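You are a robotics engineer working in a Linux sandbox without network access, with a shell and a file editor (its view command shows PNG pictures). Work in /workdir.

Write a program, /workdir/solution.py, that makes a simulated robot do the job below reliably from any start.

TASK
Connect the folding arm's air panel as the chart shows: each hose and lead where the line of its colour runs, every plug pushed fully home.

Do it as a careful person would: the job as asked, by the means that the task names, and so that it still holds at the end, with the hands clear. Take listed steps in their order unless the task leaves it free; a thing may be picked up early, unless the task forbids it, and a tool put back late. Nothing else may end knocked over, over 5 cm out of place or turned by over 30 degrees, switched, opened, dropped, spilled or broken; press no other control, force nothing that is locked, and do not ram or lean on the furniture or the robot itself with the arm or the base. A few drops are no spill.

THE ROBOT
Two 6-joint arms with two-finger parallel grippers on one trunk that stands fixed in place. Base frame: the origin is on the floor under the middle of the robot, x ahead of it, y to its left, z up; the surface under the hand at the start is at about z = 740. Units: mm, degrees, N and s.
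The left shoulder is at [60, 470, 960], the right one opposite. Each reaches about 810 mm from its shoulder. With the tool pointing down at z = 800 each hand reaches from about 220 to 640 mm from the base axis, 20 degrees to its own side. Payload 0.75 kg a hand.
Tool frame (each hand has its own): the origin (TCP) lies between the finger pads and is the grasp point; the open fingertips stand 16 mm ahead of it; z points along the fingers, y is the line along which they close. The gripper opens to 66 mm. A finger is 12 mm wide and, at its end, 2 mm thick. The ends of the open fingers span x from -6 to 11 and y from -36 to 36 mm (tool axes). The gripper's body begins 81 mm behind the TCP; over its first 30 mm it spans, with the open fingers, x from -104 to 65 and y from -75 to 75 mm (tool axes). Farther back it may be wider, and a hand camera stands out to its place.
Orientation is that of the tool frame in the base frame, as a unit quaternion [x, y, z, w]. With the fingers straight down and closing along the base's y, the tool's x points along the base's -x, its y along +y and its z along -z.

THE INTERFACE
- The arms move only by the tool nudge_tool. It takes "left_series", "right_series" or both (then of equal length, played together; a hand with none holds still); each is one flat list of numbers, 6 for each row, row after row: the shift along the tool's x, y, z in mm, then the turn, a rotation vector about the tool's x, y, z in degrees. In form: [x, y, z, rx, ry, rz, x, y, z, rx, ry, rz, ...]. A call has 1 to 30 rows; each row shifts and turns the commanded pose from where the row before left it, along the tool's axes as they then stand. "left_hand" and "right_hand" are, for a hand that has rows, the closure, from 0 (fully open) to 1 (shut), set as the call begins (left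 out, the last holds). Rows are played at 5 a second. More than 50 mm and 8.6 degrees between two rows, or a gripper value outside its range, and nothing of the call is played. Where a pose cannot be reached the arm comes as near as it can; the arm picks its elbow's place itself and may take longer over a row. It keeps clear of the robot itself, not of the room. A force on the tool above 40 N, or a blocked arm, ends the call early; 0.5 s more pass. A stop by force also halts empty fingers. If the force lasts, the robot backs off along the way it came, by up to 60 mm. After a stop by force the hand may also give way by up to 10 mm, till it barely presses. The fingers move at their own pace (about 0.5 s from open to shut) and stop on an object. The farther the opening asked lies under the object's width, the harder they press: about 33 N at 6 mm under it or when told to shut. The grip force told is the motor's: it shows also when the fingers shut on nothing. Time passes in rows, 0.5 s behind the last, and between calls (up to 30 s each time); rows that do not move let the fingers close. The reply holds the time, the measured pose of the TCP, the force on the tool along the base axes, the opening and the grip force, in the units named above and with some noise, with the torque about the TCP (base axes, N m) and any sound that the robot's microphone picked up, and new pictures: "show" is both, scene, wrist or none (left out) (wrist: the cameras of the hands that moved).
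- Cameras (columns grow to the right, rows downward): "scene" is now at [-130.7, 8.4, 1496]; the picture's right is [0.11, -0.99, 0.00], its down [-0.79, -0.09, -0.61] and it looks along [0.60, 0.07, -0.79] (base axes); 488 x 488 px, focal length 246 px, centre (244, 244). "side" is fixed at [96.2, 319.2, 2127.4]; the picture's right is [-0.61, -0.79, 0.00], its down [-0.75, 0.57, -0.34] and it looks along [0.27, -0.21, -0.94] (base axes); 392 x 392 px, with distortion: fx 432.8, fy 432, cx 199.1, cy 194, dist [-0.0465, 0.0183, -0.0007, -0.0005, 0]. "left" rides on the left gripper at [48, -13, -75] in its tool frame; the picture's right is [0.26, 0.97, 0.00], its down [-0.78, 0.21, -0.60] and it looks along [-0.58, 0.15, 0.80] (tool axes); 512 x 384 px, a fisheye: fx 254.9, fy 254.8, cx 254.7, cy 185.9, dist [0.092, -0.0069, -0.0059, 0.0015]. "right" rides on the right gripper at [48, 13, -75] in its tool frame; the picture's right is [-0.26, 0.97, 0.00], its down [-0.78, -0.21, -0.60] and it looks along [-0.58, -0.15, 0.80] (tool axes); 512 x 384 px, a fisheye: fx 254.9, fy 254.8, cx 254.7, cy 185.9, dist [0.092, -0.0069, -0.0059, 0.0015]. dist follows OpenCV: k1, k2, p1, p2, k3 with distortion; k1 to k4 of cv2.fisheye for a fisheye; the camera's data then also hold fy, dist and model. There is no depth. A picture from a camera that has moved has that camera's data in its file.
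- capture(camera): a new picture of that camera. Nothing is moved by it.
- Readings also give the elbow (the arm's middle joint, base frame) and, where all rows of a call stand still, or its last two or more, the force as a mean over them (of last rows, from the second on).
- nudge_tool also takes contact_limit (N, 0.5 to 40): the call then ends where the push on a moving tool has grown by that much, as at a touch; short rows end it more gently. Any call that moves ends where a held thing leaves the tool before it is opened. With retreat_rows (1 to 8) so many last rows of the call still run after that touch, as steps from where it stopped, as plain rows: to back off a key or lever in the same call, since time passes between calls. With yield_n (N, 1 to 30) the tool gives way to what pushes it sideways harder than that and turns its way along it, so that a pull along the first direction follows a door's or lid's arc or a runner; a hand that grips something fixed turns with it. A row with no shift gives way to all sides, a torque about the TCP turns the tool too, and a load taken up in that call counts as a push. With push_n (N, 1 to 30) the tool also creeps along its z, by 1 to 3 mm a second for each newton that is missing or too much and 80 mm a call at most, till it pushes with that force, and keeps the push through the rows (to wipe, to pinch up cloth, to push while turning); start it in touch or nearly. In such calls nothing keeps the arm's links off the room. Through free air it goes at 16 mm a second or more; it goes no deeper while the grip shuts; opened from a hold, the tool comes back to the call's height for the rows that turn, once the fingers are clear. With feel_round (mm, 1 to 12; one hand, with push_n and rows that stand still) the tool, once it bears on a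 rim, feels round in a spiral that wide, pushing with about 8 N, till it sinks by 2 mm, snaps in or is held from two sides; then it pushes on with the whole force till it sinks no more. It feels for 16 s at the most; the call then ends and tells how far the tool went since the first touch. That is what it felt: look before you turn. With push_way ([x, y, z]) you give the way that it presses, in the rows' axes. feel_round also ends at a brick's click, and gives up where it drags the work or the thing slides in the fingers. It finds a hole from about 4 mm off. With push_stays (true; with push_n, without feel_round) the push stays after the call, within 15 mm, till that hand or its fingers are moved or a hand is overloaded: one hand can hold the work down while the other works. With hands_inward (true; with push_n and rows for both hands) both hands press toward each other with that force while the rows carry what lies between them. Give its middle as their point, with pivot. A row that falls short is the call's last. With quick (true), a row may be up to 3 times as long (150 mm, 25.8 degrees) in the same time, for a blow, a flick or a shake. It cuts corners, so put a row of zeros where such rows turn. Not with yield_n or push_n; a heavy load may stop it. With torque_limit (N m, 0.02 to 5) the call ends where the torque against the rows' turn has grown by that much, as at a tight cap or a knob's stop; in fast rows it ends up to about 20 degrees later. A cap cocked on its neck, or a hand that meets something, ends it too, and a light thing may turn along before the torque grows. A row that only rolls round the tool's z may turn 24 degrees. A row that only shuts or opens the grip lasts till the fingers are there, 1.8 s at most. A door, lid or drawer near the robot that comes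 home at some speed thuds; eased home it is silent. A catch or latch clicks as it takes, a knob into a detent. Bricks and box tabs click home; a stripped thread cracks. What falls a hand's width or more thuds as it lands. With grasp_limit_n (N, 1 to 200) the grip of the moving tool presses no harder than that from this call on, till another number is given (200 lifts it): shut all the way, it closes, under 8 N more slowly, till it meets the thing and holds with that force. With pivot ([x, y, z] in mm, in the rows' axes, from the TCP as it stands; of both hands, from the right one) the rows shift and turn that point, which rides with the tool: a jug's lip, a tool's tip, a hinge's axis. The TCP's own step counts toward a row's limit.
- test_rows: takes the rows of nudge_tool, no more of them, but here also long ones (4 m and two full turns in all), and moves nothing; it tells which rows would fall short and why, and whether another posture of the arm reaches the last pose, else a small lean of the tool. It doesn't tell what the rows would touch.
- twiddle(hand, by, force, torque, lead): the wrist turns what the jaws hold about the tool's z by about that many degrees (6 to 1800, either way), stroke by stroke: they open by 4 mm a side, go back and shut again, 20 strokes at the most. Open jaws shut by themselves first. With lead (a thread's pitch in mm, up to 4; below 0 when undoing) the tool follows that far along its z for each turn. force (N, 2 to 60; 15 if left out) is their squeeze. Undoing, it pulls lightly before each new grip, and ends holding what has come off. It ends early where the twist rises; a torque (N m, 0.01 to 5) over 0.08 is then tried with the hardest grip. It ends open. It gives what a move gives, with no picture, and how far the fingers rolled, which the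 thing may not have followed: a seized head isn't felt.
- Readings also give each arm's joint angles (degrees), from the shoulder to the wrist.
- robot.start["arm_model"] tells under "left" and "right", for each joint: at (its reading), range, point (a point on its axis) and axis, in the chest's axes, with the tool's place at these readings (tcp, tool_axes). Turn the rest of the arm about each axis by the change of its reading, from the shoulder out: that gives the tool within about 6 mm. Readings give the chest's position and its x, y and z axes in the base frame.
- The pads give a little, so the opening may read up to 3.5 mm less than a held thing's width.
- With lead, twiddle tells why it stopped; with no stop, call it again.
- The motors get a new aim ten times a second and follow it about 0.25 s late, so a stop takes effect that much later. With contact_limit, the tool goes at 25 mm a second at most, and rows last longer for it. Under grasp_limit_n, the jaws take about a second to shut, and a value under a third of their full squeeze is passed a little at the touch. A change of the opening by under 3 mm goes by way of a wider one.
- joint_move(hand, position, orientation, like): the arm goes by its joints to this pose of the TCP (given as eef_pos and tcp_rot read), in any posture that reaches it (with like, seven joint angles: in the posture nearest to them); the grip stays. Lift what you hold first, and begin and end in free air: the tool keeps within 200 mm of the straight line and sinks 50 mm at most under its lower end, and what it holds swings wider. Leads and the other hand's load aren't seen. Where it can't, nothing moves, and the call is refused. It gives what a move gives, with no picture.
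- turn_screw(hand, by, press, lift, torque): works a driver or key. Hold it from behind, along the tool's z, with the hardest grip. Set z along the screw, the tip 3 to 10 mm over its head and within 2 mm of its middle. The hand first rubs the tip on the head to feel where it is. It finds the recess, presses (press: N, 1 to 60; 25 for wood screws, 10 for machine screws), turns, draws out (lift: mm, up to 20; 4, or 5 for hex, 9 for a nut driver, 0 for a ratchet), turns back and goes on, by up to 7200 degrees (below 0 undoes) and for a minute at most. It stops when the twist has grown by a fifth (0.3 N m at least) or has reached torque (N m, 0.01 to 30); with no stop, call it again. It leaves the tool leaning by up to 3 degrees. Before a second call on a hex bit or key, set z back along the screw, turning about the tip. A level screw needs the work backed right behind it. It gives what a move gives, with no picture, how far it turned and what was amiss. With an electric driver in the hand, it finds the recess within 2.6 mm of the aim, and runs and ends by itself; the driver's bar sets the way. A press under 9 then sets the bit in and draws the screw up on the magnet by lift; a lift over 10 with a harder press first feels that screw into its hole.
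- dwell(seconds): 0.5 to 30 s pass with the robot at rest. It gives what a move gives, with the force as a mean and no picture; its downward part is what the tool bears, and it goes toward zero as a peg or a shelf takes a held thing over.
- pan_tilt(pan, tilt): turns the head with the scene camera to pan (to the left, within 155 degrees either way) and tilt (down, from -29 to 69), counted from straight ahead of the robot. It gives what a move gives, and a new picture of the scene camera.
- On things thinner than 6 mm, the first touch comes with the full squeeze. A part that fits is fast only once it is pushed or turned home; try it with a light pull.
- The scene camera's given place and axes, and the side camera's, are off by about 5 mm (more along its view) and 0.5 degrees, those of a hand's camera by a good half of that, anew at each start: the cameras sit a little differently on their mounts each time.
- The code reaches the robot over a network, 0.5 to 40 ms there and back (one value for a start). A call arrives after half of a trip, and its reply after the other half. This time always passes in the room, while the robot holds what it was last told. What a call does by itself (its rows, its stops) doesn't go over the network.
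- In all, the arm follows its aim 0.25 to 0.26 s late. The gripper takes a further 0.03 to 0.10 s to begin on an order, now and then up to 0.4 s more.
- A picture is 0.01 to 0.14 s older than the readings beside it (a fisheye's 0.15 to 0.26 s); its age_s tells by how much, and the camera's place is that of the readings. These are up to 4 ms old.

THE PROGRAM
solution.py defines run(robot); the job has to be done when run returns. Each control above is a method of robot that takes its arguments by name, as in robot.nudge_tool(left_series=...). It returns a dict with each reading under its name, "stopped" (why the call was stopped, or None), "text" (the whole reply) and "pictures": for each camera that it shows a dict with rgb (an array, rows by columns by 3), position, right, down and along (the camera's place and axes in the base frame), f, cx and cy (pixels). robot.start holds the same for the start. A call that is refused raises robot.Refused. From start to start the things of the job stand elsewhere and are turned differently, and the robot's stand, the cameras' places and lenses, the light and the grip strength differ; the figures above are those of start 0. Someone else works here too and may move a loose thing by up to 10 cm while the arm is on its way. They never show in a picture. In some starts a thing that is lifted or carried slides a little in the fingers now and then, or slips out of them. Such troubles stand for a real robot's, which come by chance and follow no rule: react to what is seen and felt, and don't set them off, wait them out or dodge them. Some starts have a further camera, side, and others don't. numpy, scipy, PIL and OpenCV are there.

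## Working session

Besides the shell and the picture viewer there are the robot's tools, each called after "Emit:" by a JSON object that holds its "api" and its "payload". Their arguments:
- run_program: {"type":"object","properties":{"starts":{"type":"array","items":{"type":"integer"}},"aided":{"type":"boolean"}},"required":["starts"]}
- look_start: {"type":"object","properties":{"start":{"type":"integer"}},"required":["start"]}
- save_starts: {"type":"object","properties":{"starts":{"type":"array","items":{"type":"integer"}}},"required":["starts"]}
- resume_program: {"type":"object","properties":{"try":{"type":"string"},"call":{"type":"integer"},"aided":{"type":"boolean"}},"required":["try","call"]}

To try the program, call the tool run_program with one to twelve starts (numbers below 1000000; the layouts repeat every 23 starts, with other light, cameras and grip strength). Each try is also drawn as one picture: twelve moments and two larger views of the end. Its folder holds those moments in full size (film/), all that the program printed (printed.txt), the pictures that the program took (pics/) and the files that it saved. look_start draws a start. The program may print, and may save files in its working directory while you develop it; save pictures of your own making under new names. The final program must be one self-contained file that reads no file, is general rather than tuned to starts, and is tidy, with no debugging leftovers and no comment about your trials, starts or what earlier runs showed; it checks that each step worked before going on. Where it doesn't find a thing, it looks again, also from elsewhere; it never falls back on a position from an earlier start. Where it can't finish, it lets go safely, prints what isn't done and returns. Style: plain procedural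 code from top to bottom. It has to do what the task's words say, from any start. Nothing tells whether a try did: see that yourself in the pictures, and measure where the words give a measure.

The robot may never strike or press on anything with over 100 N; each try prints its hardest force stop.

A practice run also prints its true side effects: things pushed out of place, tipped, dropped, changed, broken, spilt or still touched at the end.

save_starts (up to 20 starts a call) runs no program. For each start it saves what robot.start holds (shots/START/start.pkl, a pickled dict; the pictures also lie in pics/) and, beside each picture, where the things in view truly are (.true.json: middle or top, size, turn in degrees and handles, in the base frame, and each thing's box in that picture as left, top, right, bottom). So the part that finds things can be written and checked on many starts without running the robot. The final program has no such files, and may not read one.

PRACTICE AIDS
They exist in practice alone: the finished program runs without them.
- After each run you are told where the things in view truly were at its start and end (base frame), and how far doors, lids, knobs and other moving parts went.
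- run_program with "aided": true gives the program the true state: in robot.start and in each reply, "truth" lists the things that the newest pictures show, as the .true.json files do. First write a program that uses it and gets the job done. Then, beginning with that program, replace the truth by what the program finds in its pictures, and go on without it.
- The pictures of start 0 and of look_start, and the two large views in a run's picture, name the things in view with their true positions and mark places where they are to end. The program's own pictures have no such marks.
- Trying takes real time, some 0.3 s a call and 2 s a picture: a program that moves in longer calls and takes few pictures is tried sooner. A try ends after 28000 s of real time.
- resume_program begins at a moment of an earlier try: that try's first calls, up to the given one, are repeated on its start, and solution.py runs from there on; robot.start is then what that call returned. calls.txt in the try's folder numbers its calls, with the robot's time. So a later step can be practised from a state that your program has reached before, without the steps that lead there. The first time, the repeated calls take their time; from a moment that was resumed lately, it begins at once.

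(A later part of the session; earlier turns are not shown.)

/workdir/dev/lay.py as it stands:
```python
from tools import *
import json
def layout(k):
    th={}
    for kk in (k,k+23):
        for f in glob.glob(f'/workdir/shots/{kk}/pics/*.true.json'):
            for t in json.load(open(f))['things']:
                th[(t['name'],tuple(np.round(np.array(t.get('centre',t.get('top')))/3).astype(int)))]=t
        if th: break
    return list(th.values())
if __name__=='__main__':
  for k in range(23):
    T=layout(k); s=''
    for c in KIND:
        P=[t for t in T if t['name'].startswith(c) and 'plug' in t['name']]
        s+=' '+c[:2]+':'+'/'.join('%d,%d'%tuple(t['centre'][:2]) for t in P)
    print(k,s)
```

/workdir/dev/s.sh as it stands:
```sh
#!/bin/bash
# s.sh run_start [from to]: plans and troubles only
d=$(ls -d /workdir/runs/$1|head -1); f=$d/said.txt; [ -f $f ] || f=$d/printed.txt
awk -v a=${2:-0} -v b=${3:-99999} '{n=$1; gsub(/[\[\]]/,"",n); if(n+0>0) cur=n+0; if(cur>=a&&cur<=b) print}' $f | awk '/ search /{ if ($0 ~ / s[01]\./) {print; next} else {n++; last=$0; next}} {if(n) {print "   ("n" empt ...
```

```bash
cd /workdir; cat src/50* src/60* src/70*
```

```text
# ---------------------------------------------------------------- room to move
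# Boxes on the table, in the panel's axes: from and to toward the back, from and to toward the left, top, and how
# far the front leans back for each mm of height.

PLATE = (-50, 175, -45, 322, 744, 0)
BLOCKS = [(-29, 22, -25, 305, 785, 0), (90, 153, -30, 305, 785, 0), (-18, 45, 265, 301, 800, 0)]
# Balls that fill the hand, in the tool's axes: x, y, z, radius. A finger's y counts from its pad.
FINGER = np.array([[0, 1, 10, 4], [0, 4, -6, 8], [0, 8, -25, 13], [0, 13, -50, 19], [0, 17, -72, 22]])
BODY = np.array([[0, -50, -105, 26], [0, 0, -105, 26], [0, 50, -105, 26], [48, -13, -92, 20], [48, 13, -92, 20],
                 [-50, 0, -125, 24], [-88, -10, -122, 22], [-88, 10, -122, 22], [0, 0, -150, 36], [0, 0, -200, 40]])


def distance_to(panel, boxes, points):
    back, left, z = np.moveaxis(in_panel(panel, points)[..., None], -2, 0)
    near, far, right_end, left_end, top, slope = np.array(boxes, float).T
    gaps = np.maximum(near + slope * (z - TABLE_Z) - back, back - far), np.maximum(right_end - left, left - left_end), z - top
    return (np.sqrt(sum(gap.clip(0)**2 for gap in gaps)) + np.max(gaps, axis=0).clip(None, 0)).min(-1)


def standing(job):
    """The boxes of the panel's blocks, the chart and the plugs that are home."""
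    return BLOCKS + job["chart"] + [(back - 8, back + 8, left - 8, left + 8, SOCKET_Z + BARREL + TAIL + 8, 0)
                                    for back, left in (SOCKETS[name] for name in job["home"])]


def clearance(job, place, axes, width):
    """The room left round the hand at tool poses: to the panel, its plugs, the table and what stands about it.
    The fingers' ends need less, so that their room counts threefold."""
    finger = FINGER + [0, width / 2, 0, 0]
    balls = np.vstack([finger, finger * [1, -1, 1, 1], BODY])
    points = place[..., None, :] + balls[:, :3] @ np.swapaxes(axes, -1, -2)
    x, _, z = np.moveaxis(points, -1, 0)
    things = distance_to(job["panel"], standing(job), points)
    table = np.where(balls[:, 2] < -80, z - TABLE_Z, np.inf)
    own_stand = np.hypot((x - 180).clip(0), (z - 835).clip(0))
    far_side = np.hypot((735 - x).clip(0), (z - 850).clip(0))
    room = np.min([things, table, own_stand, far_side], axis=0) - balls[:, 3]
    return np.min(room * np.where(balls[:, 2] > -30, 3, 1), axis=-1)


def trouble(job, side, place, axes, width):
    """What speaks against coming down on tool poses from above: infinite where it can't be done."""
    cost = np.maximum(strain(inverse(side, place, axes)), strain(inverse(side, place + HOVER * UP, axes)))
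    able = np.isfinite(cost)
    room = clearance(job, place[able], axes[able], width)
    cost[able] += np.where(room > -1, 8 * np.exp(-room / 7), np.inf)
    return cost


def way_to(job, side, goal, height):
    """Postures on the way to one: the wrist turns evenly and the tool keeps at a height."""
    q = joints(job, side)
    (p0, p1), _ = forward(side, np.array([q, goal]))
    count = int(max(length(p1 - p0) / 30, np.abs(goal - q).max() / 7)) + 2
    shares = np.linspace(0, 1, count + 1)[1:, None]
    bulge = np.minimum(5 * np.minimum(shares, 1 - shares), 1) * min(length(p1 - p0) / 100 + count / 20, 1)
    line = p0 + shares * (p1 - p0)
    line += bulge * (height - line[:, 2:]).clip(0) * UP
    best = -np.inf, None
    for detour in (0, 40, 80):
        path = q + shares * (goal - q)
        for _ in range(6):
            path = np.array([nudged(side, *pair, 3) for pair in zip(path, line + bulge * [-detour, 0, detour / 3])])
            path[:, 2] = np.maximum(path[:, 2], JOINT_RANGE[0, 2] - 3)
        room = min(clearance(job, *forward(side, path), job[side]["width"]).min(), 15) - detour / 20
        best = max(best, (room, list(path)), key=lambda way: way[0])
    say_if(best[0] < 8, "  travel", side, goal.round(), count, "room %.0f" % best[0])
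    return best[1]


def travel(job, side, goal, height):
    """Go to a posture. Where the hand is held up, it goes back and tries a higher way. Gives the last stop, or None."""
    for higher in (0, 70, 140):
        if not job[side]["sure"]:
            take_aim(job, side, joints(job, side))
        path = [joints(job, side)] + way_to(job, side, goal, height + higher)
        stop = follow(job, side, path[1:])
        if not stop:
            return None
        follow(job, side, path[np.argmin(length(np.array(path) - joints(job, side)))::-1])
        lift(job, side, 50)
    return stop


# ---------------------------------------------------------------- looking about

EYE, GAZE = np.array([48.0, 0, -75]), unit(np.array([-0.3, 0, 1]))
TABLE = level_grid(np.array([480.0, 0, TABLE_Z + 3]), 600, 5)[60:175]
ABOVE_CABLES = 940.0


def viewing(side, target, distance, off_heading, lean, roll):
    """Postures in which a hand's camera sees a place just above its fingers."""
    heading = bearing(target - shoulder(side)) + SIGN[side] * off_heading
    axes = leaning(heading, lean) @ turn("z", SIGN[side] * roll)
    return inverse(side, target - axes @ (EYE + distance * GAZE), axes)


def use_arm(job, side):
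    """Park the other arm, so that this one has the table to itself."""
    for other in SIGN:
        if other != side and np.abs(joints(job, other) - PARKED).max() > 8:
            park(job, other)


def swing_to(job, side, q):
    if not take_aim(job, side, q):
        travel(job, side, q, ABOVE_CABLES)


def park(job, side):
    travel(job, side, PARKED, ABOVE_CABLES)
    take_aim(job, side, PARKED)


def survey_panel(job, side):
    """Look at the sockets from postures that differ in each joint of the wrist. Gives the number of good views."""
    good = 0
    for look_from in ((240, 0, 15, 0), (240, -55, 40, 0), (240, 55, 45, 0), (230, 0, 20, 90), (230, 40, 40, 160),
                      (230, -35, 30, 130)):
        middle = on_panel(job["panel"], 50, 134)
        targets = middle + np.arange(20, 200, 20)[:, None] * unit((shoulder(side) - middle) * LEVEL)
        postures = [q for q in viewing(side, targets, *look_from) if q[2] > 50 and np.isfinite(strain(q))]
        if postures:
            swing_to(job, side, postures[0])
            view = look(job, side)
            doubt = (12, 12, 6, 3, 3, 3) if job["sightings"] else (30, 30, 6, 3, 3, 6)
            rings = locate(view, job["panel"], SOCKETS, doubt)[1]
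            if len(rings) >= 4:
                job["sightings"].append((view["taken"], rings))
                calibrate(job)
                good += 1
            say_if(len(rings) < 6, "survey", side, postures[0].round(), len(rings))
    swing_to(job, side, PARKED)
    return good


def find_panel(job):
    """Find the panel with the head, turning it if need be, and measure it with both hands."""
    for side in SIGN:
        swing_to(job, side, PARKED)
    for pan, tilt in ((0, 45), (15, 55), (-15, 35)):
        view = view_of(job["robot"].pan_tilt(pan=pan, tilt=tilt)["pictures"]["scene"])
        view["table"] = table_colour(view, job["left"]["table"])
        job["panel"], job["sightings"] = guess_panel(view), []
        if job["panel"] is not None and all(survey_panel(job, side) >= 3 for side in SIGN):
            return True
    return False


def loose_places(job, colour):
    """A test of where a loose plug may be seen: not through anything that stands there, nor before the like colour."""
    solid = BLOCKS + job["chart"] + [(-50, 145, -30, 327, 815, 0)] * (colour == "black")

    def possible(points, eye):
        x, y, z = np.moveaxis(points, -1, 0)
        rays = unit(eye - points)
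        sight_lines = points[..., None, :] + np.arange(0, 70, 12)[:, None] * rays[..., None, :]
        clear = distance_to(job["panel"], solid, sight_lines).min(-1) > -7
        for name in set(WIRING[colour]) & set(job["home"]):
            clear &= length(np.cross(socket_place(job["panel"], name) + BARREL / 2 * UP - eye, rays)) > 15
        return clear & (x > 190) & (x < 790) & (np.abs(y) < 650) & (z > TABLE_Z - 8) & (z < 830)

    return possible


def note_cables(job, view):
    """Mark on a map of the table where cables lie, as far as the view shows it."""
    pixels = project(view, TABLE)
    seen = in_picture(view, pixels) & (length(TABLE - view["position"]) < 450)
    seen &= read(likeness(view, "black"), pixels) < 0.2
    for colour, marks in job["cables"].items():
        marks[seen] = read(likeness(view, colour), pixels)[seen] > 0.4


def look_down(job, target):
    """Take a picture of a place on the table with the arm that does so at most ease."""
    off_heading, lean = lattice([-40, -20, 0, 20, 40], [0, 15, 30, 45])
    ways = []
    for side in SIGN:
        postures = viewing(side, target, 290, off_heading, lean, 0)
        cost = strain(postures) + (lean / 20)**2 + (off_heading / 30)**2 + length(target - shoulder(side)) / 100
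        cost += 100 * (clearance(job, *forward(side, postures), 66) < 20)
        ways.append((cost.min(), side, postures[cost.argmin()]))
    cost, side, q = min(ways)
    if cost > 100:
        return None
    use_arm(job, side)
    job[side]["width"] = 66
    travel(job, side, q, ABOVE_CABLES)
    view = look(job, side)
    note_cables(job, view)
    return view


def measure_chart(job, views):
    """Boxes round the two halves of the chart, from where the views show paper behind the panel."""
    back, left = np.meshgrid(np.arange(190.0, 350, 4), np.arange(-200.0, 520, 10))
    paper = np.zeros(back.shape, bool)
    for view in views:
        light = np.log((read(view["image"], project(view, on_panel(job["panel"], back, left, TABLE_Z))) + 4) / view["table"])
        paper |= (light[..., 2] - light[..., 0] > 0.08) & (light[..., 2] > 0)
    paper = ndimage.binary_opening(paper, np.ones((3, 4)))
    feet, lefts = back[0, paper.argmax(1)][paper.any(1)], left[paper.any(1), 0]
    if len(feet) > 15:
        at_foot = feet < np.percentile(feet, 25) + 35
        feet, lefts = feet[at_foot], lefts[at_foot]
        middle = (lefts[0] + lefts[-1]) / 2
        job["chart"] = [(np.median(feet[lefts < middle]), 500, middle - 220, middle, 1010, 0.45),
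                        (np.median(feet[lefts >= middle]), 500, middle, middle + 220, 1010, 0.45)]
    say("chart", job["chart"], len(feet))


def search(job, colour, hint):
    """Look for the loose plugs of a colour from the hinted place outward, and give those of each view."""
    x, y = lattice([290, 420, 550, 660], np.arange(-420, 421, 210))
    targets = sorted(np.stack([x, y, TABLE_Z + 0 * x], -1), key=lambda target: length(target - hint))
    for target in [hint * LEVEL + TABLE_Z * UP] + targets:
        view = look_down(job, target)
        plugs = find_plugs(view, colour, loose_places(job, colour)) if view else []
        say("search", colour, target.round(), shown(plugs), tplugs(job["robot"], colour))
        yield plugs


# ---------------------------------------------------------------- planning
# A grip is (about, bank, lean): the fingers lean toward the pin (about 0) or the cable (about 180) with the camera
# on top, and are banked about the plug's axis. Only a plug held at a good lean toward its pin can be plugged in.

HOVER, GAP = 70.0, 8.0
LEANS = (45, 37, 29, 22, 5, -10)
GRIPS = [(about, bank, lean) for about in (0, 180) for bank in (0, 12, -12, 22, -22) for lean in LEANS]
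LEANED = (0, 0, 47)
# The cost of plugging in above which a better grip is worth the trouble.
AWKWARD = 7.0


def way_up(axes):
    """The steepest direction in which open fingers come clear of what lies between them."""
    return unit(UP - axes[..., 2, 1:2] * axes[..., 1])


def grip_pose(plug, style):
    """The tool's pose for a grip: so far back that the face stands out, and so high that both fingers fit."""
    about, bank, lean = style
    axis, radius = plug["axis"], KIND[plug["colour"]]["radius"]
    axes = own_axes(axis) @ turn("x", bank) @ leaning(about, lean) @ turn("z", 180)
    place = middle_of(plug) - 4.5 * (about == 0) * axis - (16 - radius) * axes[..., 2]
    return place + (radius + GAP) * np.sin(np.radians(abs(bank))) * way_up(axes), axes


def grip_cost(job, side, plugs, style):
    """What speaks against gripping plugs, given by arrays of poses, in a style."""
    width = 2 * (KIND[plugs["colour"]]["radius"] + GAP)
    return trouble(job, side, *grip_pose(plugs, style), width) + (style[1] / 6)**2 + 1.5 * (style[2] < 0)


def some(plugs, which):
    return dict(plugs, face=plugs["face"][which], axis=plugs["axis"][which])


def seen_from(place, axes, plug):
    return dict(plug, face=(plug["face"] - place) @ axes, axis=plug["axis"] @ axes)


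def carried_by(place, axes, held):
    return dict(held, face=place + axes @ held["face"], axis=axes @ held["axis"])


def lies_low(plug):
    """Whether the fingers may go down on the table or the panel's plate beside a plug."""
    return middle_of(plug)[2] < TABLE_Z + KIND[plug["colour"]]["radius"] + 6


def grip_angle(held):
    """The angle between a held plug and the fingers."""
    return np.degrees(np.arctan2(held["axis"][0], held["axis"][2]))


def lying_grip(held):
    """The grip in which a held plug lies flat, as nearly as the table lets the hand lean."""
    angle = grip_angle(held)
    return (0, 0, min(90 - angle, LEANED[2])) if angle > 0 else (180, 0, min(-90 - angle, LEANED[2]))


def upright_pose(held, face, heading):
    """Tool poses that stand a held plug upright with its face at a place."""
    axes = leaning(heading, grip_angle(held))
    return face - axes @ held["face"], axes


def best_heading(job, side, held, socket):
    """The cost and the heading of the best way to put a held plug into a socket."""
    headings, angle = np.arange(-180.0, 180.0, 4.0), grip_angle(held)
    place, axes = upright_pose(held, socket_place(job["panel"], socket), headings)
    cost = trouble(job, side, place, axes, 2 * KIND[held["colour"]]["radius"] + 10)
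    return cost.min() + (((angle - 45) / 14)**2 if 15 < angle < 77 else np.inf), headings[cost.argmin()]


def plugging_cost(job, side, colour, lean, socket):
    sample = {"colour": colour, "face": np.zeros(3), "axis": direction(0.0)}
    return best_heading(job, side, seen_from(*grip_pose(sample, (0, 0, lean)), sample), socket)[0]


def anchor_of(job, plug):
    """The place that a plug's cable ties it to: the socket of its other end, or else the cable's bight."""
    taken = [name for name in WIRING[plug["colour"]] if name in job["home"]]
    return socket_place(job["panel"], taken[0]) if taken else plug["face"] - 150 * plug["axis"]


def free_places(job, plug):
    """Poses on the table that a plug's cable lets it take, the cost of each, and how far each turns the plug
    from pointing away from its anchor."""
    colour, anchor = plug["colour"], anchor_of(job, plug)
    x, y, heading = lattice(np.arange(250, 680, 20), np.arange(-460, 461, 20), np.arange(0, 360, 15))
    middles, axes = np.stack([x, y, TABLE_Z + KIND[colour]["radius"] + 0 * x], -1), direction(heading)
    away = (middles - anchor) * LEVEL
    turned = np.degrees(np.arccos(np.clip(np.sum(unit(away) * axes, -1), -1, 1)))
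    cable = length(away) + turned / 2 - np.clip(length((middle_of(plug) - anchor) * LEVEL), 170, 210)
    fit = np.nonzero(cable < 90)[0]
    room = np.min([distance_to(job["panel"], [PLATE] + job["chart"], middles[fit] + k * axes[fit])
                   for k in (-45, 0, 25)], axis=0)
    fit, room = fit[room > 15], room[room > 15]
    others = sum(marks for name, marks in job["cables"].items() if name != colour)
    crowd = ndimage.gaussian_filter(np.float32(others), 4)[tuple(np.int32((middles[fit] - TABLE[0, 0])[:, :2].T / 5))]
    cost = (4 * np.exp(-(room - 15) / 15) + np.exp(cable[fit] / 35) + 60 * crowd
            + length(middles[fit] - middle_of(plug)) / 120)
    return some({"colour": colour, "face": middles + BARREL / 2 * axes, "axis": axes}, fit), cost, turned[fit]


def plan_for(job, plug, socket):
    """The cheapest plan for a plug: the arm, its grip and the way. That is straight to the socket, by a place where
    the fingers lean over, or to a place where the plug is left for another grip."""
    takings = {(side, style): grip_cost(job, side, some(plug, None), style)[0] for side in SIGN for style in GRIPS}
    for place, side, style in job["failures"]:
        takings[side, style] += 7 * (length(place - middle_of(plug)) < 20)
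    endings = {(side, lean): plugging_cost(job, side, plug["colour"], lean, socket) for side in SIGN for lean in LEANS}
    plans = [(cost + endings[side, style[2]], side, style, "straight", None)
             for (side, style), cost in takings.items() if style[0] == 0]
    if min(plans)[0] > AWKWARD:
        places, costs, turned = free_places(job, plug)
        natural, retaking = turned < 20, np.full(len(costs), np.inf)
        retaking[natural] = np.min([endings[side, 37] + grip_cost(job, side, some(places, natural), (0, 0, lean))
                                    for side in SIGN for lean in (22, 5)], axis=0)
        for side in SIGN:
            leaning_over = grip_cost(job, side, places, LEANED) + min(endings[side, 29], endings[side, 45] + 3)
            for way, totals in (("lean", costs + leaning_over + turned / 90 + 3), ("leave", costs + 2 * retaking + 16)):
                best = np.argsort(totals)[:200]
                for style in GRIPS:
                    if len(best) and np.isfinite(takings[side, style]) and (style[0] == 0 or way == "leave"):
                        cost = totals[best] + grip_cost(job, side, some(places, best), (style[0], 0, style[2]))
                        plans.append((cost.min() + takings[side, style], side, style, way, some(places, best[cost.argmin()])))
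    return dict(zip(("cost", "side", "style", "way", "via"), min(plans, key=lambda plan: plan[0])), plug=plug, socket=socket)


def resting_place(job, side, held, near):
    """A free place on the table, near another, at which the hand can lay down a plug and lean over."""
    places, costs, turned = free_places(job, near)
    costs += turned / 30 + grip_cost(job, side, places, lying_grip(held)).clip(0, 900)
    costs += grip_cost(job, side, places, LEANED).clip(0, 30) * (grip_angle(held) > 0)
    return some(places, costs.argmin())
```

```bash
cd /workdir; cat src/80* src/90*
```

```text
# ---------------------------------------------------------------- handling

ABOVE_PLUGS = 870.0
# Where a socket's hole is felt for, from where it is seen: along the hand's heading and across it.
SEEKING = [(0, 0), (2.5, 0), (-2.5, 0), (0, 2.5), (0, -2.5), (5, 0), (-5, 0)]


def holds(job, side, colour):
    return -3.5 < opening(job, side) - 2 * KIND[colour]["radius"] < 1.5


def between_fingers(job, side, plug):
    held = seen_from(*tool(job, side), plug)
    return dict(held, face=held["face"] * [1, 0, 1], axis=unit(held["axis"] * [1, 0, 1]))


def refit_held(job, side, view, held):
    """The pose of a plug in the fingers, as the picture shows it."""
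    (place, axes), colour = tool(job, side), held["colour"]
    view = dict(view, position=(view["position"] - place) @ axes, axes=axes.T @ view["axes"])
    rough = refit_plug(view, held, turn("y", grip_angle(held)), np.array([3, 2, 8]), np.array([3, 3, 1]))
    middle, fits = middle_of(rough), []
    for start in turn("y", np.arange(-18, 19, 6)) @ rough["axis"]:
        fits.append(fit_plug(view, colour, middle + BARREL / 2 * start, start,
                             lambda face, axis: np.r_[(axis - start) / 0.08, (face - BARREL / 2 * axis - middle) / 3]))
    best = max(fits, key=lambda fit: fit["share"] - 0.006 * abs(grip_angle(fit) - grip_angle(held)))
    axis = unit(best["axis"] * [1, 0, 1])
    say("  held", inhand(best), "s%.2f" % best["share"], "o%.1f" % opening(job, side), talpha(job, side, colour))
    if best["share"] < 0.35:
        return dict(held, share=best["share"])
    return dict(best, axis=axis, face=best["face"] + KIND[colour]["pin"] * (best["axis"] - axis))


def let_go(job, side, width):
    """Open the fingers, draw them back along their length and go up."""
    grip(job, side, width)
    place, axes = tool(job, side)
    slide(job, side, place - 25 * axes[:, 2] + 10 * UP, axes, step=10)
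    lift(job, side, 55)


def take(job, side, held):
    """Shut the fingers on a plug that lies between them and lift it. Gives its pose in the hand, or None."""
    colour = held["colour"]
    if not grip(job, side, 0, grasp_limit_n=200) and holds(job, side, colour):
        lift(job, side, 50)
        if holds(job, side, colour):
            return refit_held(job, side, look(job, side), held)
    say("  missed", opening(job, side), tplugs(job["robot"], colour))
    let_go(job, side, 2 * (KIND[colour]["radius"] + GAP))
    return None


def hover(job, side, plug, style):
    """Bring the open hand over a plug. Gives the plug as it is seen from there, or None."""
    use_arm(job, side)
    place, axes = grip_pose(plug, style)
    job[side]["width"] = 56
    if travel(job, side, inverse(side, place + HOVER * way_up(axes), axes), ABOVE_CABLES - 40):
        return None
    possible = loose_places(job, plug["colour"])
    near = find_plugs(look(job, side), plug["colour"],
                      lambda points, eye: possible(points, eye) & (length(points - middle_of(plug)) < 28))
    say(" near", shown(near), tplugs(job["robot"], plug["colour"]))
    return near[0] if near else None


def pick(job, side, plug, style):
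    """From above a plug, grip it and lift it. Gives its pose in the hand, or None."""
    job[side]["width"] = 2 * (KIND[plug["colour"]]["radius"] + GAP)
    place, axes = grip_pose(plug, style)
    settle(job, side, place + 22 * way_up(axes), axes, 2.5)
    plug = refit_plug(look(job, side), plug, own_axes(plug["axis"]), np.array([6, 6, 4]), np.array([1, 6, 12]))
    say(" over", shown([plug]))
    if plug["share"] < 0.3:
        lift(job, side, HOVER)
        return None
    place, axes = grip_pose(plug, style)
    slide(job, side, place + 6 * way_up(axes), axes, learn=True)
    slide(job, side, place, axes, step=4, push=4 * lies_low(plug))
    say(" down", (tool(job, side)[0] - place) @ own_axes(plug["axis"]), force(job, side))
    return take(job, side, between_fingers(job, side, plug))


def set_down(job, side, held, there):
    """Bring a held plug down on the table. Tells whether it is still held."""
    axes = grip_pose(there, lying_grip(held))[1]
    place = middle_of(there) - axes @ middle_of(held)
    stop = travel(job, side, inverse(side, place + 50 * UP, axes), ABOVE_PLUGS - 20)
    if not stop and holds(job, side, held["colour"]):
        slide(job, side, place + 8 * UP, axes, learn=True)
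        slide(job, side, place, axes, step=4, push=3)
    say(" set down", tool(job, side)[0] - place, force(job, side), tplugs(job["robot"], held["colour"]))
    return not stop and holds(job, side, held["colour"])


def flat_in_fingers(job, side, held):
    """The pose of a held plug that has sunk flat on the table."""
    plug = carried_by(*tool(job, side), held)
    return dict(plug, face=plug["face"] * LEVEL + middle_of(plug)[2] * UP, axis=unit(plug["axis"] * LEVEL))


def lean_over(job, side, held, socket):
    """Let a plug on the table turn in the loosened fingers while they lean over, and lift it again. If that isn't
    enough for the socket, it is gripped anew. Gives its pose in the hand, or None."""
    grip(job, side, 0, grasp_limit_n=2)
    plug = flat_in_fingers(job, side, held)
    leans = np.linspace(lying_grip(held)[2], LEANED[2], 7)[1:]
    follow(job, side, [inverse(side, *grip_pose(plug, (0, 0, lean))) for lean in leans], push=3)
    held = refit_held(job, side, look(job, side), between_fingers(job, side, plug))
    if holds(job, side, held["colour"]) and best_heading(job, side, held, socket)[0] > AWKWARD:
        plug = flat_in_fingers(job, side, held)
        job[side]["width"] = 2 * KIND[held["colour"]]["radius"] + 3
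        slide(job, side, *grip_pose(plug, LEANED), push=3)
        say(" caged", force(job, side))
        held = between_fingers(job, side, plug)
    return take(job, side, held)


def socket_as_seen(job, view, socket, otherwise):
    """Where a socket lies for the arm that took a picture, whatever error that arm has left."""
    free = [name for name in SOCKETS if name not in job["home"]]
    better, rings = locate(view, job["panel"], free, (3, 3, 1.5, 0.7, 0.7, 0.7))
    place = view["position"] + view["axes"] @ better["axes"].T @ (socket_place(job["panel"], socket) - better["position"])
    say("  socket", place - socket_place(job["panel"], socket), len(rings), socket in rings)
    return place if socket in rings or len(rings) >= 3 else otherwise


def push_home(job, side, held, target, heading):
    """Lower an upright plug on to a place and push harder and harder while it sinks in. Tells whether it snapped."""
    pin = KIND[held["colour"]]["pin"]
    place, axes = upright_pose(held, target + pin * UP, heading)
    for height in (10, 6, 3):
        slide(job, side, place + height * UP, axes, learn=True)
    say("  dab", (tool(job, side)[0] - place) @ turn("z", heading))
    job["heard"] = ""
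    stop = slide(job, side, place - 2 * UP, axes, step=3)
    for push in (9, 14, 19, 24, 29):
        stop = stop or follow(job, side, [inverse(side, tool(job, side)[0] - UP, axes)], push=push)
        sunk = place[2] - tool(job, side)[0][2]
        say("   push", push, (tool(job, side)[0] - place) @ turn("z", heading), force(job, side), job["heard"][-12:])
        if stop or "snap" in job["heard"] or (push > 10 and sunk < 0.35 * pin):
            break
    follow(job, side, [joints(job, side)])
    return "snap" in job["heard"]


def plug_in(job, side, held, socket):
    """Carry a held plug to a socket and push it home. Gives whether it is home and its last pose in the hand."""
    colour, target = held["colour"], socket_place(job["panel"], socket)
    pin = KIND[colour]["pin"]
    cost, heading = best_heading(job, side, held, socket)
    say(" plug in", socket, side, "cost %.1f" % cost, heading)
    if not np.isfinite(cost):
        return False, held
    stop = travel(job, side, inverse(side, *upright_pose(held, target + (pin + 42) * UP, heading)), ABOVE_PLUGS)
    for tries, off in enumerate([None] + SEEKING):
        if stop or not holds(job, side, colour):
            break
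        view = look(job, side)
        held, target = refit_held(job, side, view, held), socket_as_seen(job, view, socket, target)
        if (tries > 1 and held["share"] < 0.35) or not np.isfinite(best_heading(job, side, held, socket)[0]):
            break
        if off and push_home(job, side, held, target + turn("z", heading)[:, :2] @ off, heading):
            let_go(job, side, 2 * KIND[colour]["radius"] + 12)
            return True, held
        if off:
            lift(job, side, max(target[2] + pin + 6 - carried_by(*tool(job, side), held)["face"][2], 0))
        slide(job, side, *upright_pose(held, target + (pin + 15) * UP, heading), learn=True)
    lift(job, side, 50)
    return False, held


# ---------------------------------------------------------------- the job

def new_job(robot):
    job = {"robot": robot, "reading": robot.start, "home": [], "hints": {}, "failures": [], "heard": "",
           "chart": [(200, 500, -150, 450, 1010, 0.45)],
           "cables": {colour: np.zeros(TABLE.shape[:2]) for colour in WIRING if colour != "black"}}
    for side in SIGN:
        job[side] = {"aim": read_joints(robot.start, side), "sure": False, "width": 66, "learnt": np.zeros((2, 6)),
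                     "offset": np.zeros(6), "mount": np.zeros(6), "table": np.array([190.0, 175.0, 150.0])}
    return job


def survey_table(job):
    """Note where the chart stands and where the cables and their plugs lie."""
    places = ((210, 0), (110, -170), (-90, -130), (-130, 140), (-70, 400), (110, 440), (210, 290))
    views = [look_down(job, on_panel(job["panel"], back, left, TABLE_Z)) for back, left in places]
    say("cal", job["panel"], *[job[side][k] for side in SIGN for k in ("offset", "mount")])
    measure_chart(job, [view for view in (views[0], views[-1]) if view])
    for colour in WIRING:
        plugs = [plug for view in views if view for plug in find_plugs(view, colour, loose_places(job, colour))]
        if plugs:
            job["hints"][colour] = middle_of(max(plugs, key=lambda plug: plug["share"]))
        say("table", shown(plugs))


def next_move(job, colour):
    """The plan for the loose plug of a colour that is best taken next, or None."""
    free = [name for name in WIRING[colour] if name not in job["home"]]
    for plugs in search(job, colour, job["hints"].get(colour, socket_place(job["panel"], WIRING[colour][0]))):
        plans = [plan_for(job, plug, free[0]) for plug in plugs]
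        plans = [plan for plan in plans if plan["cost"] < 60]
        if plans:
            return min(plans, key=lambda plan: plan["cost"])
    return None


def fetch(job, plan):
    """Pick up a plug, planning anew if it looks different from near by. Gives the plan and the held plug or None."""
    for _ in range(2):
        say("PLAN", shown([plan["plug"]]), plan["socket"], "%.1f" % plan["cost"], plan["side"], plan["style"], plan["way"], plan["via"] and shown([plan["via"]]), "t", job["reading"]["t"])
        plug = hover(job, plan["side"], plan["plug"], plan["style"])
        if plug is None:
            break
        able = np.isfinite(grip_cost(job, plan["side"], some(plug, None), plan["style"])[0])
        if able and plug["axis"] @ plan["plug"]["axis"] > 0.9:
            return plan, pick(job, plan["side"], plug, plan["style"])
        anew = plan_for(job, plug, plan["socket"])
        if not np.isfinite(anew["cost"]):
            break
        plan = anew
    return plan, None


def make_move(job, plan):
    """Take a plug and bring it on as planned, or lay it down again."""
    plan, held = fetch(job, plan)
    side, plug, socket = plan["side"], plan["plug"], plan["socket"]
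    colour, via = plug["colour"], plan["via"]
    job["hints"][colour] = middle_of(plug)
    if held and plan["way"] != "leave" and (via or best_heading(job, side, held, socket)[0] > plan["cost"] + AWKWARD):
        via = via or resting_place(job, side, held, plug)
        job["hints"][colour] = middle_of(via)
        held = set_down(job, side, held, via) and lean_over(job, side, held, socket)
    if held and plan["way"] != "leave":
        home, held = plug_in(job, side, held, socket)
        if home:
            job["home"].append(socket)
            anchor = socket_place(job["panel"], socket)
            job["hints"][colour] = anchor + 150 * unit((middle_of(plug) - anchor) * LEVEL)
            return
    job["failures"].append((middle_of(plug), side, plan["style"]))
    if held and holds(job, side, colour):
        via = via or resting_place(job, side, held, plug)
        job["hints"][colour] = middle_of(via)
        set_down(job, side, held, via)
        let_go(job, side, 40)


def connect(job, colour):
    """Plug in both ends of one cable."""
    for _ in range(6):
        plan = None if set(WIRING[colour]) <= set(job["home"]) else next_move(job, colour)
        if plan is None:
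            return
        make_move(job, plan)


def connect_all(job):
    for colour in WIRING:
        connect(job, colour)
    for side in SIGN:
        park(job, side)


def run(robot):
    job = new_job(robot)
    if find_panel(job):
        survey_table(job)
        connect_all(job)
    print("home:", job["home"])
```

```bash
cd /workdir; cat src/40*; cat dev/top.py dev/mv.py dev/ed.py; ls runs/017_start0 runs | head -60
```

```text
# ---------------------------------------------------------------- panel
# The panel's pose is the x and y of its socket COIL and its turn about z.

SOCKET_Z = TABLE_Z + 44.5
# Places of the sockets on the panel, from COIL: toward the back, toward the left.
SOCKETS = {"COIL": (0, 0), "B": (0, 64), "A": (0, 112), "P": (0, 160), "OUT": (0, 238.2),
           "ARM": (122.6, -8.2), "HOME": (122.6, 33.8), "BEAM": (122.6, 75.8),
           "UP": (122.6, 174), "SW": (122.6, 231), "DOWN": (122.6, 288)}


def on_panel(panel, back, left, z=SOCKET_Z):
    return np.array([panel[0], panel[1], z]) + np.stack([back, left, 0 * back], -1) @ turn("z", panel[2]).T


def in_panel(panel, points):
    return (points - [panel[0], panel[1], 0]) @ turn("z", panel[2])


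def socket_place(panel, name):
    return on_panel(panel, *SOCKETS[name])


def ring_map(view, centre, reach, step):
    """For each point of a level grid: how well the edges round it run like those of a socket's rings."""
    top = read(view["image"], project(view, level_grid(centre, reach, step)))
    top = cv2.GaussianBlur(top, (0, 0), 0.5 / step)
    gx, gy = (cv2.Sobel(top, cv2.CV_32F, *order) / (8 * step) for order in ((1, 0), (0, 1)))
    energy = (gx * gx + gy * gy).sum(2) + 60
    y, x, _ = np.moveaxis(level_grid(np.zeros(3), 12, step), -1, 0)
    r = np.hypot(x, y) + 1e-6
    weight = np.exp(-(r - 9.4)**2 / 1.5) + 1.5 * np.exp(-((r - 4.6) / 1.8)**4)
    weight /= weight.sum() * r**2
    return (cv2.filter2D((gx * gx - gy * gy).sum(2) / energy, -1, weight * (x * x - y * y))
            + cv2.filter2D((2 * gx * gy).sum(2) / energy, -1, weight * 2 * x * y))


def find_rings(view, centre, reach, step):
    """The pixels at the middle of all that looks like a socket."""
    score = ring_map(view, centre, reach, step)
    grid = level_grid(centre, reach, step)
    peaks = (score > 0.4) & (score == cv2.dilate(score, np.ones((21, 21))))
    i, j = np.nonzero(peaks[1:-1, 1:-1]) + np.ones((2, 1), int)
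    fine = [(c - a) / np.maximum(2 * (2 * score[i, j] - a - c), 1e-6)
            for a, c in ((score[i - 1, j], score[i + 1, j]), (score[i, j - 1], score[i, j + 1]))]
    pixels = project(view, grid[i, j] + step * np.stack(fine + [0 * i], -1))
    return pixels[in_picture(view, pixels, 6)]


def match_rings(view, places, rings, doubt):
    """The likeliest pairing of sockets with rings, for a view whose pose is in doubt by so much."""
    expected = project(view, places)
    slopes = np.stack([project(moved_view(view, 0.01 * e), places) - expected for e in np.eye(6)], -1) / 0.01
    gaps = rings[None] - expected[:, None]
    best = (0.0, [])
    for first in np.ndindex(*gaps.shape[:2]):
        change, spread, pairs, merit, pair = np.zeros(6), np.diag(doubt**2), [], 0.0, first
        while True:
            scatter = slopes @ spread @ slopes.transpose(0, 2, 1) + 2.0**2 * np.eye(2)
            left = gaps - (slopes @ change)[:, None]
            surprise = np.einsum("srj,sjk,srk->sr", left, np.linalg.inv(scatter), left)
            for socket, ring in pairs:
                surprise[socket], surprise[:, ring] = np.inf, np.inf
            if pairs:
                pair = np.unravel_index(surprise.argmin(), surprise.shape)
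            if surprise[pair] > 14:
                break
            gain = spread @ slopes[pair[0]].T @ np.linalg.inv(scatter[pair[0]])
            change, spread = change + gain @ left[pair], spread - gain @ slopes[pair[0]] @ spread
            merit += 15 - surprise[pair]
            pairs.append(pair)
        best = max(best, (merit, pairs))
    return best[1]


def locate(view, panel, names, doubt):
    """Correct a view's pose by the sockets that it shows. Gives the view and the pixels of those sockets."""
    doubt, change, seen = np.array(doubt, float), np.zeros(6), {}
    for share, step in ((1.0, 0.8), (0.3, 0.55)):
        moved = moved_view(view, change)
        near = [name for name in names if in_picture(moved, project(moved, socket_place(panel, name)), -90 * share)]
        places = np.array([socket_place(panel, name) for name in near]).reshape(-1, 3)
        rings = find_rings(moved, on_panel(panel, 61, 140), 205, step)
        pairs = match_rings(moved, places, rings, share * doubt)
        if not pairs:
            break
        which, ring = np.array(pairs).T
        seen = {near[k]: rings[n] for k, n in pairs}
        change = least_squares(lambda x: np.r_[np.ravel(project(moved_view(view, x), places[which]) - rings[ring]) / 0.3,
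                                               x / doubt], change, loss="soft_l1").x
    return moved_view(view, change), seen


def calibrate(job):
    """Fit the panel's pose and the arms' offsets to all sockets that the hands' cameras have seen."""
    doubts = np.array([0.6, 0.6, 0.6, 3, 3, 3, 2, 2, 2, 0.3, 0.3, 0.3])

    def misfit(x):
        arms = dict(zip(SIGN, x[3:].reshape(2, 12)))
        parts = [arm / doubts for arm in arms.values()]
        for (side, given, q), rings in job["sightings"]:
            view = true_view(side, given, q, arms[side][:6], arms[side][6:])
            places = on_panel(x[:3], *np.array([SOCKETS[name] for name in rings]).T)
            size = np.linalg.norm(places - view["position"], axis=1, keepdims=True) / view["f"]
            parts.append(np.ravel((project(view, places) - list(rings.values())) * size) / np.sqrt(len(rings)) / 0.6)
        return np.concatenate(parts)

    start = np.concatenate([job["panel"]] + [np.r_[job[side]["offset"], job[side]["mount"]] for side in SIGN])
    x = least_squares(misfit, start, loss="soft_l1", max_nfev=12).x
    job["panel"] = x[:3]
    for side, arm in zip(SIGN, x[3:].reshape(2, 12)):
        job[side]["offset"], job[side]["mount"] = arm[:6], arm[6:]


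def guess_panel(view):
    """The panel's rough pose, from its yellow control box as the head sees it, or None."""
    grid = level_grid(np.array([550.0, 0, SOCKET_Z - 15]), 400, 4)
    yellow = read(likeness(view, "yellow"), project(view, grid)) > 0.6
    boxes = cv2.boxFilter(yellow.astype(np.float32), -1, (31, 15)) - cv2.boxFilter(yellow.astype(np.float32), -1, (61, 45))
    boxes = cv2.GaussianBlur(boxes, (0, 0), 2)
    middle = grid[np.unravel_index(boxes.argmax(), boxes.shape)]
    return np.r_[middle[:2] - SOCKETS["HOME"], 0] if boxes.max() > 0.25 else None
"top.py run:call,... cx cy half : plan view of pictures"
from tools import *
def topv(L,S,i,c,half,z=745):
    job=jobat(L,S,i); v=calv(L,i,job)
    g=level_grid(np.array([c[0],c[1],z]),half,half/200)[::-1,::-1]
    return read(v['image'],project(v,g)).clip(0,255).astype(np.uint8)
def ld(name):
    return load(name),pickle.load(open(f'/workdir/runs/{name}/states.pkl','rb'))
if __name__=='__main__':
    ims=[]
    for a in sys.argv[1].split(' '):
        n,cs=a.split(':'); L,S=ld(n.replace('s','_start'))
        for i in cs.split(','):
            i=int(i); ims.append(tag(topv(L,S,i,(float(sys.argv[2]),float(sys.argv[3])),float(sys.argv[4])),f'{n}:{i}'))
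    sheet(ims,'/workdir/v/s.png',int(sys.argv[5]) if len(sys.argv)>5 else 4)
"mv.py 'run:call,call run:call' cols scale"
from view import *
ims=[]; sc=float(sys.argv[3]) if len(sys.argv)>3 else 1
for a in sys.argv[1].split(' '):
    n,cs=a.split(':'); P={i:p for i,c,p in pics(load(n.replace('s','_start')))}
    for i in map(int,cs.split(',')):
        i=min(P,key=lambda k:abs(k-i)); ims.append(tag(cv2.resize(P[i]['rgb'],None,fx=sc,fy=sc,interpolation=cv2.INTER_CUBIC if sc>1 else cv2.INTER_AREA),f'{n}:{i}'))
sheet(ims,'/workdir/v/s.png',int(sys.argv[2]) if len(sys.argv)>2 else 3)
import glob
def rep(old,new,count=1):
    hits=[f for f in sorted(glob.glob('/workdir/src/*.py')) if old in open(f).read()]
    assert len(hits)>=1,('not found',old[:60])
    n=sum(open(f).read().count(old) for f in hits)
    assert count==0 or n==count,(n,old[:60])
    for f in hits: s=open(f).read(); open(f,'w').write(s.replace(old,new))
def fn(name,new):
    "replace a whole top-level function"
    import re
    for f in sorted(glob.glob('/workdir/src/*.py')):
        s=open(f).read(); m=re.search(r'^def %s\(.*?(?=\n\n\n|\n*\Z)'%name,s,re.S|re.M)
        if m:
            s=s[:m.start()]+new.strip('\n')+s[m.end():] if new else s[:m.start()]+s[m.end():].lstrip('\n')
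            open(f,'w').write(s); return
    raise Exception(name)
runs:
003_start0
004_start0
005_start0
006_start0
007_start0
008_start0
009_start0
010_start0
011_start0
011_start3
012_start0
012_start15
012_start3
013_start0
014_start0
015_start0
016_start0
017_start0
017_start16
017_start21
017_start3
017_start5
017_start9

runs/017_start0:
calls.txt
film
film.png
log.pkl
pics
printed.txt
solution.py
states.pkl
```

View /workdir/start0/pics/000_scene.png

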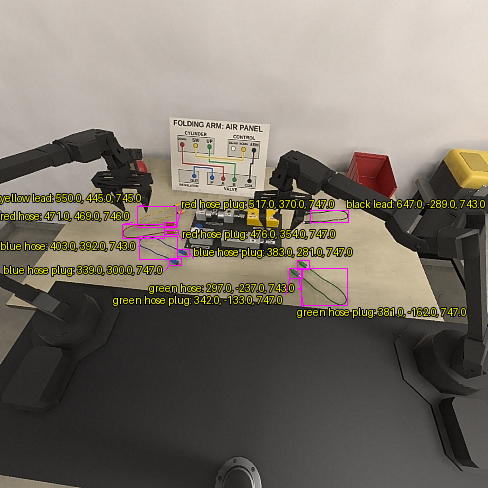

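```bash
cd /workdir; ls runs/017_start3/film; dev/s.sh 017_start3; python3 dev/lay.py 2>/dev/null | head -30
```

```text
00_0s.png
01_25s.png
02_52s.png
03_91s.png
04_117s.png
05_152s.png
06_190s.png
07_239s.png
08_300s.png
09_399s.png
10_498s.png
11_596s.png
47 PLAN yel601.5,311.4,746.1 h-116 r-1 s0.77 SW 8.1 left (0, 12, 37) straight t 80.5
67 SNAP 19
 (16 empty) 115 search yellow [ 290. -420. 740.] T580,144,799/3 T637,192,749/81
117 PLAN gre408.7,-190.6,747.0 h95 r-0 s0.81 B 1.6 right (0, 0, 37) straight t 180.6
138 SNAP 24
144 PLAN gre475.8,-142.6,747.2 h-119 r-0 s0.62 UP 28.6 right (180, 0, 5) leave gre308.0,20.0,747.4 h180 r0 s0.00 t 218.8
166 PLAN gre309.9,14.8,747.5 h149 r0 s0.72 UP 14.6 left (0, 0, 5) lean gre329.5,-21.9,747.4 h-105 r0 s0.00 t 269.7
195 SNAP 19
201 PLAN red500.7,318.5,748.0 h-98 r1 s0.80 DOWN 1.4 left (0, 0, 37) straight t 318.7
223 SNAP 24
229 PLAN red561.9,275.1,747.1 h135 r1 s0.72 A 14.0 left (0, 0, 5) lean red551.7,341.0,747.4 h30 r0 s0.00 t 358.9
261 SNAP 29
269 PLAN bla581.2,-209.7,746.6 h89 r-1 s0.86 ARM 3.0 right (0, 0, 37) straight t 417.4
288 SNAP 14
 (21 empty) 340 search black [290. 420. 740.] T580,-97,799/3 T620,-134,752/66
342 PLAN blu444.7,350.2,748.3 h-77 r2 s0.82 OUT 1.2 left (0, 0, 37) straight t 522.4
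363 SNAP 19
369 PLAN blu391.5,312.9,747.1 h150 r-1 s0.77 P 4.3 left (0, 0, 22) straight t 559.4
389 SNAP 19
0  re:476,354/517,370 gr:342,-133/381,-162 bl:339,300/383,281 ye:591,344/633,370 bl:594,-192/640,-179
1  re:486,326/533,337 gr:326,-134/370,-114 bl:294,188/341,189 ye:661,281/702,305 bl:405,-195/452,-186
2  re:472,339/520,342 gr:385,-197/433,-198 bl:286,242/327,217 ye:575,323/623,327 bl:497,-242/542,-226
3  re:501,311/549,304 gr:403,-191/451,-187 bl:398,334/445,343 ye:603,304/646,281 bl:576,-214/624,-215
4  re:457,300/499,324 gr:321,-151/365,-132 bl:308,175/347,204 ye:670,295/710,322 bl:502,-237/550,-241
5  re:498,306/546,307 gr:341,-206/387,-221 bl:408,338/453,354 ye:644,345/689,328 bl:519,-205/566,-193
6  re:476,310/523,303 gr:387,-253/430,-247 bl:345,272/385,298 ye:566,350/614,346 bl:533,-236/554,-274
7  re:497,287/536,316 gr:419,-189/465,-195 bl:340,295/387,296 ye:597,332/645,328 bl:501,-209/548,-214
8  re:443,294/489,282 gr:321,-230/360,-202 bl:321,229/363,252 ye:559,367/607,365 bl:564,-236/610,-223
9  re:472,327/512,327 gr:346,-223/392,-208 bl:318,219/362,201 ye:599,306/633,330 bl:477,-224/525,-228
10  re:502,316/550,310 gr:375,-178/416,-203 bl:372,294/420,287 ye:614,335/659,317 bl:512,-206/559,-199
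11  re:487,335/531,327 gr:386,-204/438,-197 bl:294,261/336,282 ye:634,286/683,283 bl:512,-197/544,-233
12  re:471,353/518,348 gr:390,-233/436,-221 bl:323,251/367,231 ye:604,367/645,341 bl:575,-229/620,-247
13  re:430,345/478,349 gr:275,-81/316,-106 bl:290,229/330,255 ye:567,327/614,333 bl:510,-180/553,-202
14  re:471,336/519,342 gr:281,-76/328,-86 bl:379,279/417,308 ye:564,291/612,293 bl:580,-197/628,-191
15  re:493,261/540,253 gr:271,-267/316,-249 bl:391,234/437,220 ye:600,189/644,208 bl:554,-337/601,-327
16  re:495,325/543,324 gr:329,-131/373,-112 bl:394,331/442,329 ye:655,322/701,335 bl:450,-198/493,-220
17  re:504,304/552,306 gr:319,-105/367,-103 bl:313,229/353,255 ye:654,308/702,305 bl:588,-202/627,-230
18  re:462,300/514,314 gr:336,-191/382,-175 bl:369,330/410,296 ye:629,321/672,302 bl:571,-244/618,-235
19  re:497,313/544,306 gr:351,-196/398,-186 bl:308,203/353,217 ye:602,317/649,305 bl:546,-212/586,-185
20  re:486,368/532,379 gr:287,-120/331,-138 bl:305,261/352,249 ye:597,383/645,379 bl:549,-205/590,-180
21  re:482,227/529,231 gr:280,-220/328,-224 bl:390,205/438,212 ye:580,190/627,198 bl:542,-300/589,-295
22  re:493,210/534,184 gr:300,-178/348,-179 bl:378,232/419,208 ye:592,249/639,239 bl:628,-294/671,-273
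```

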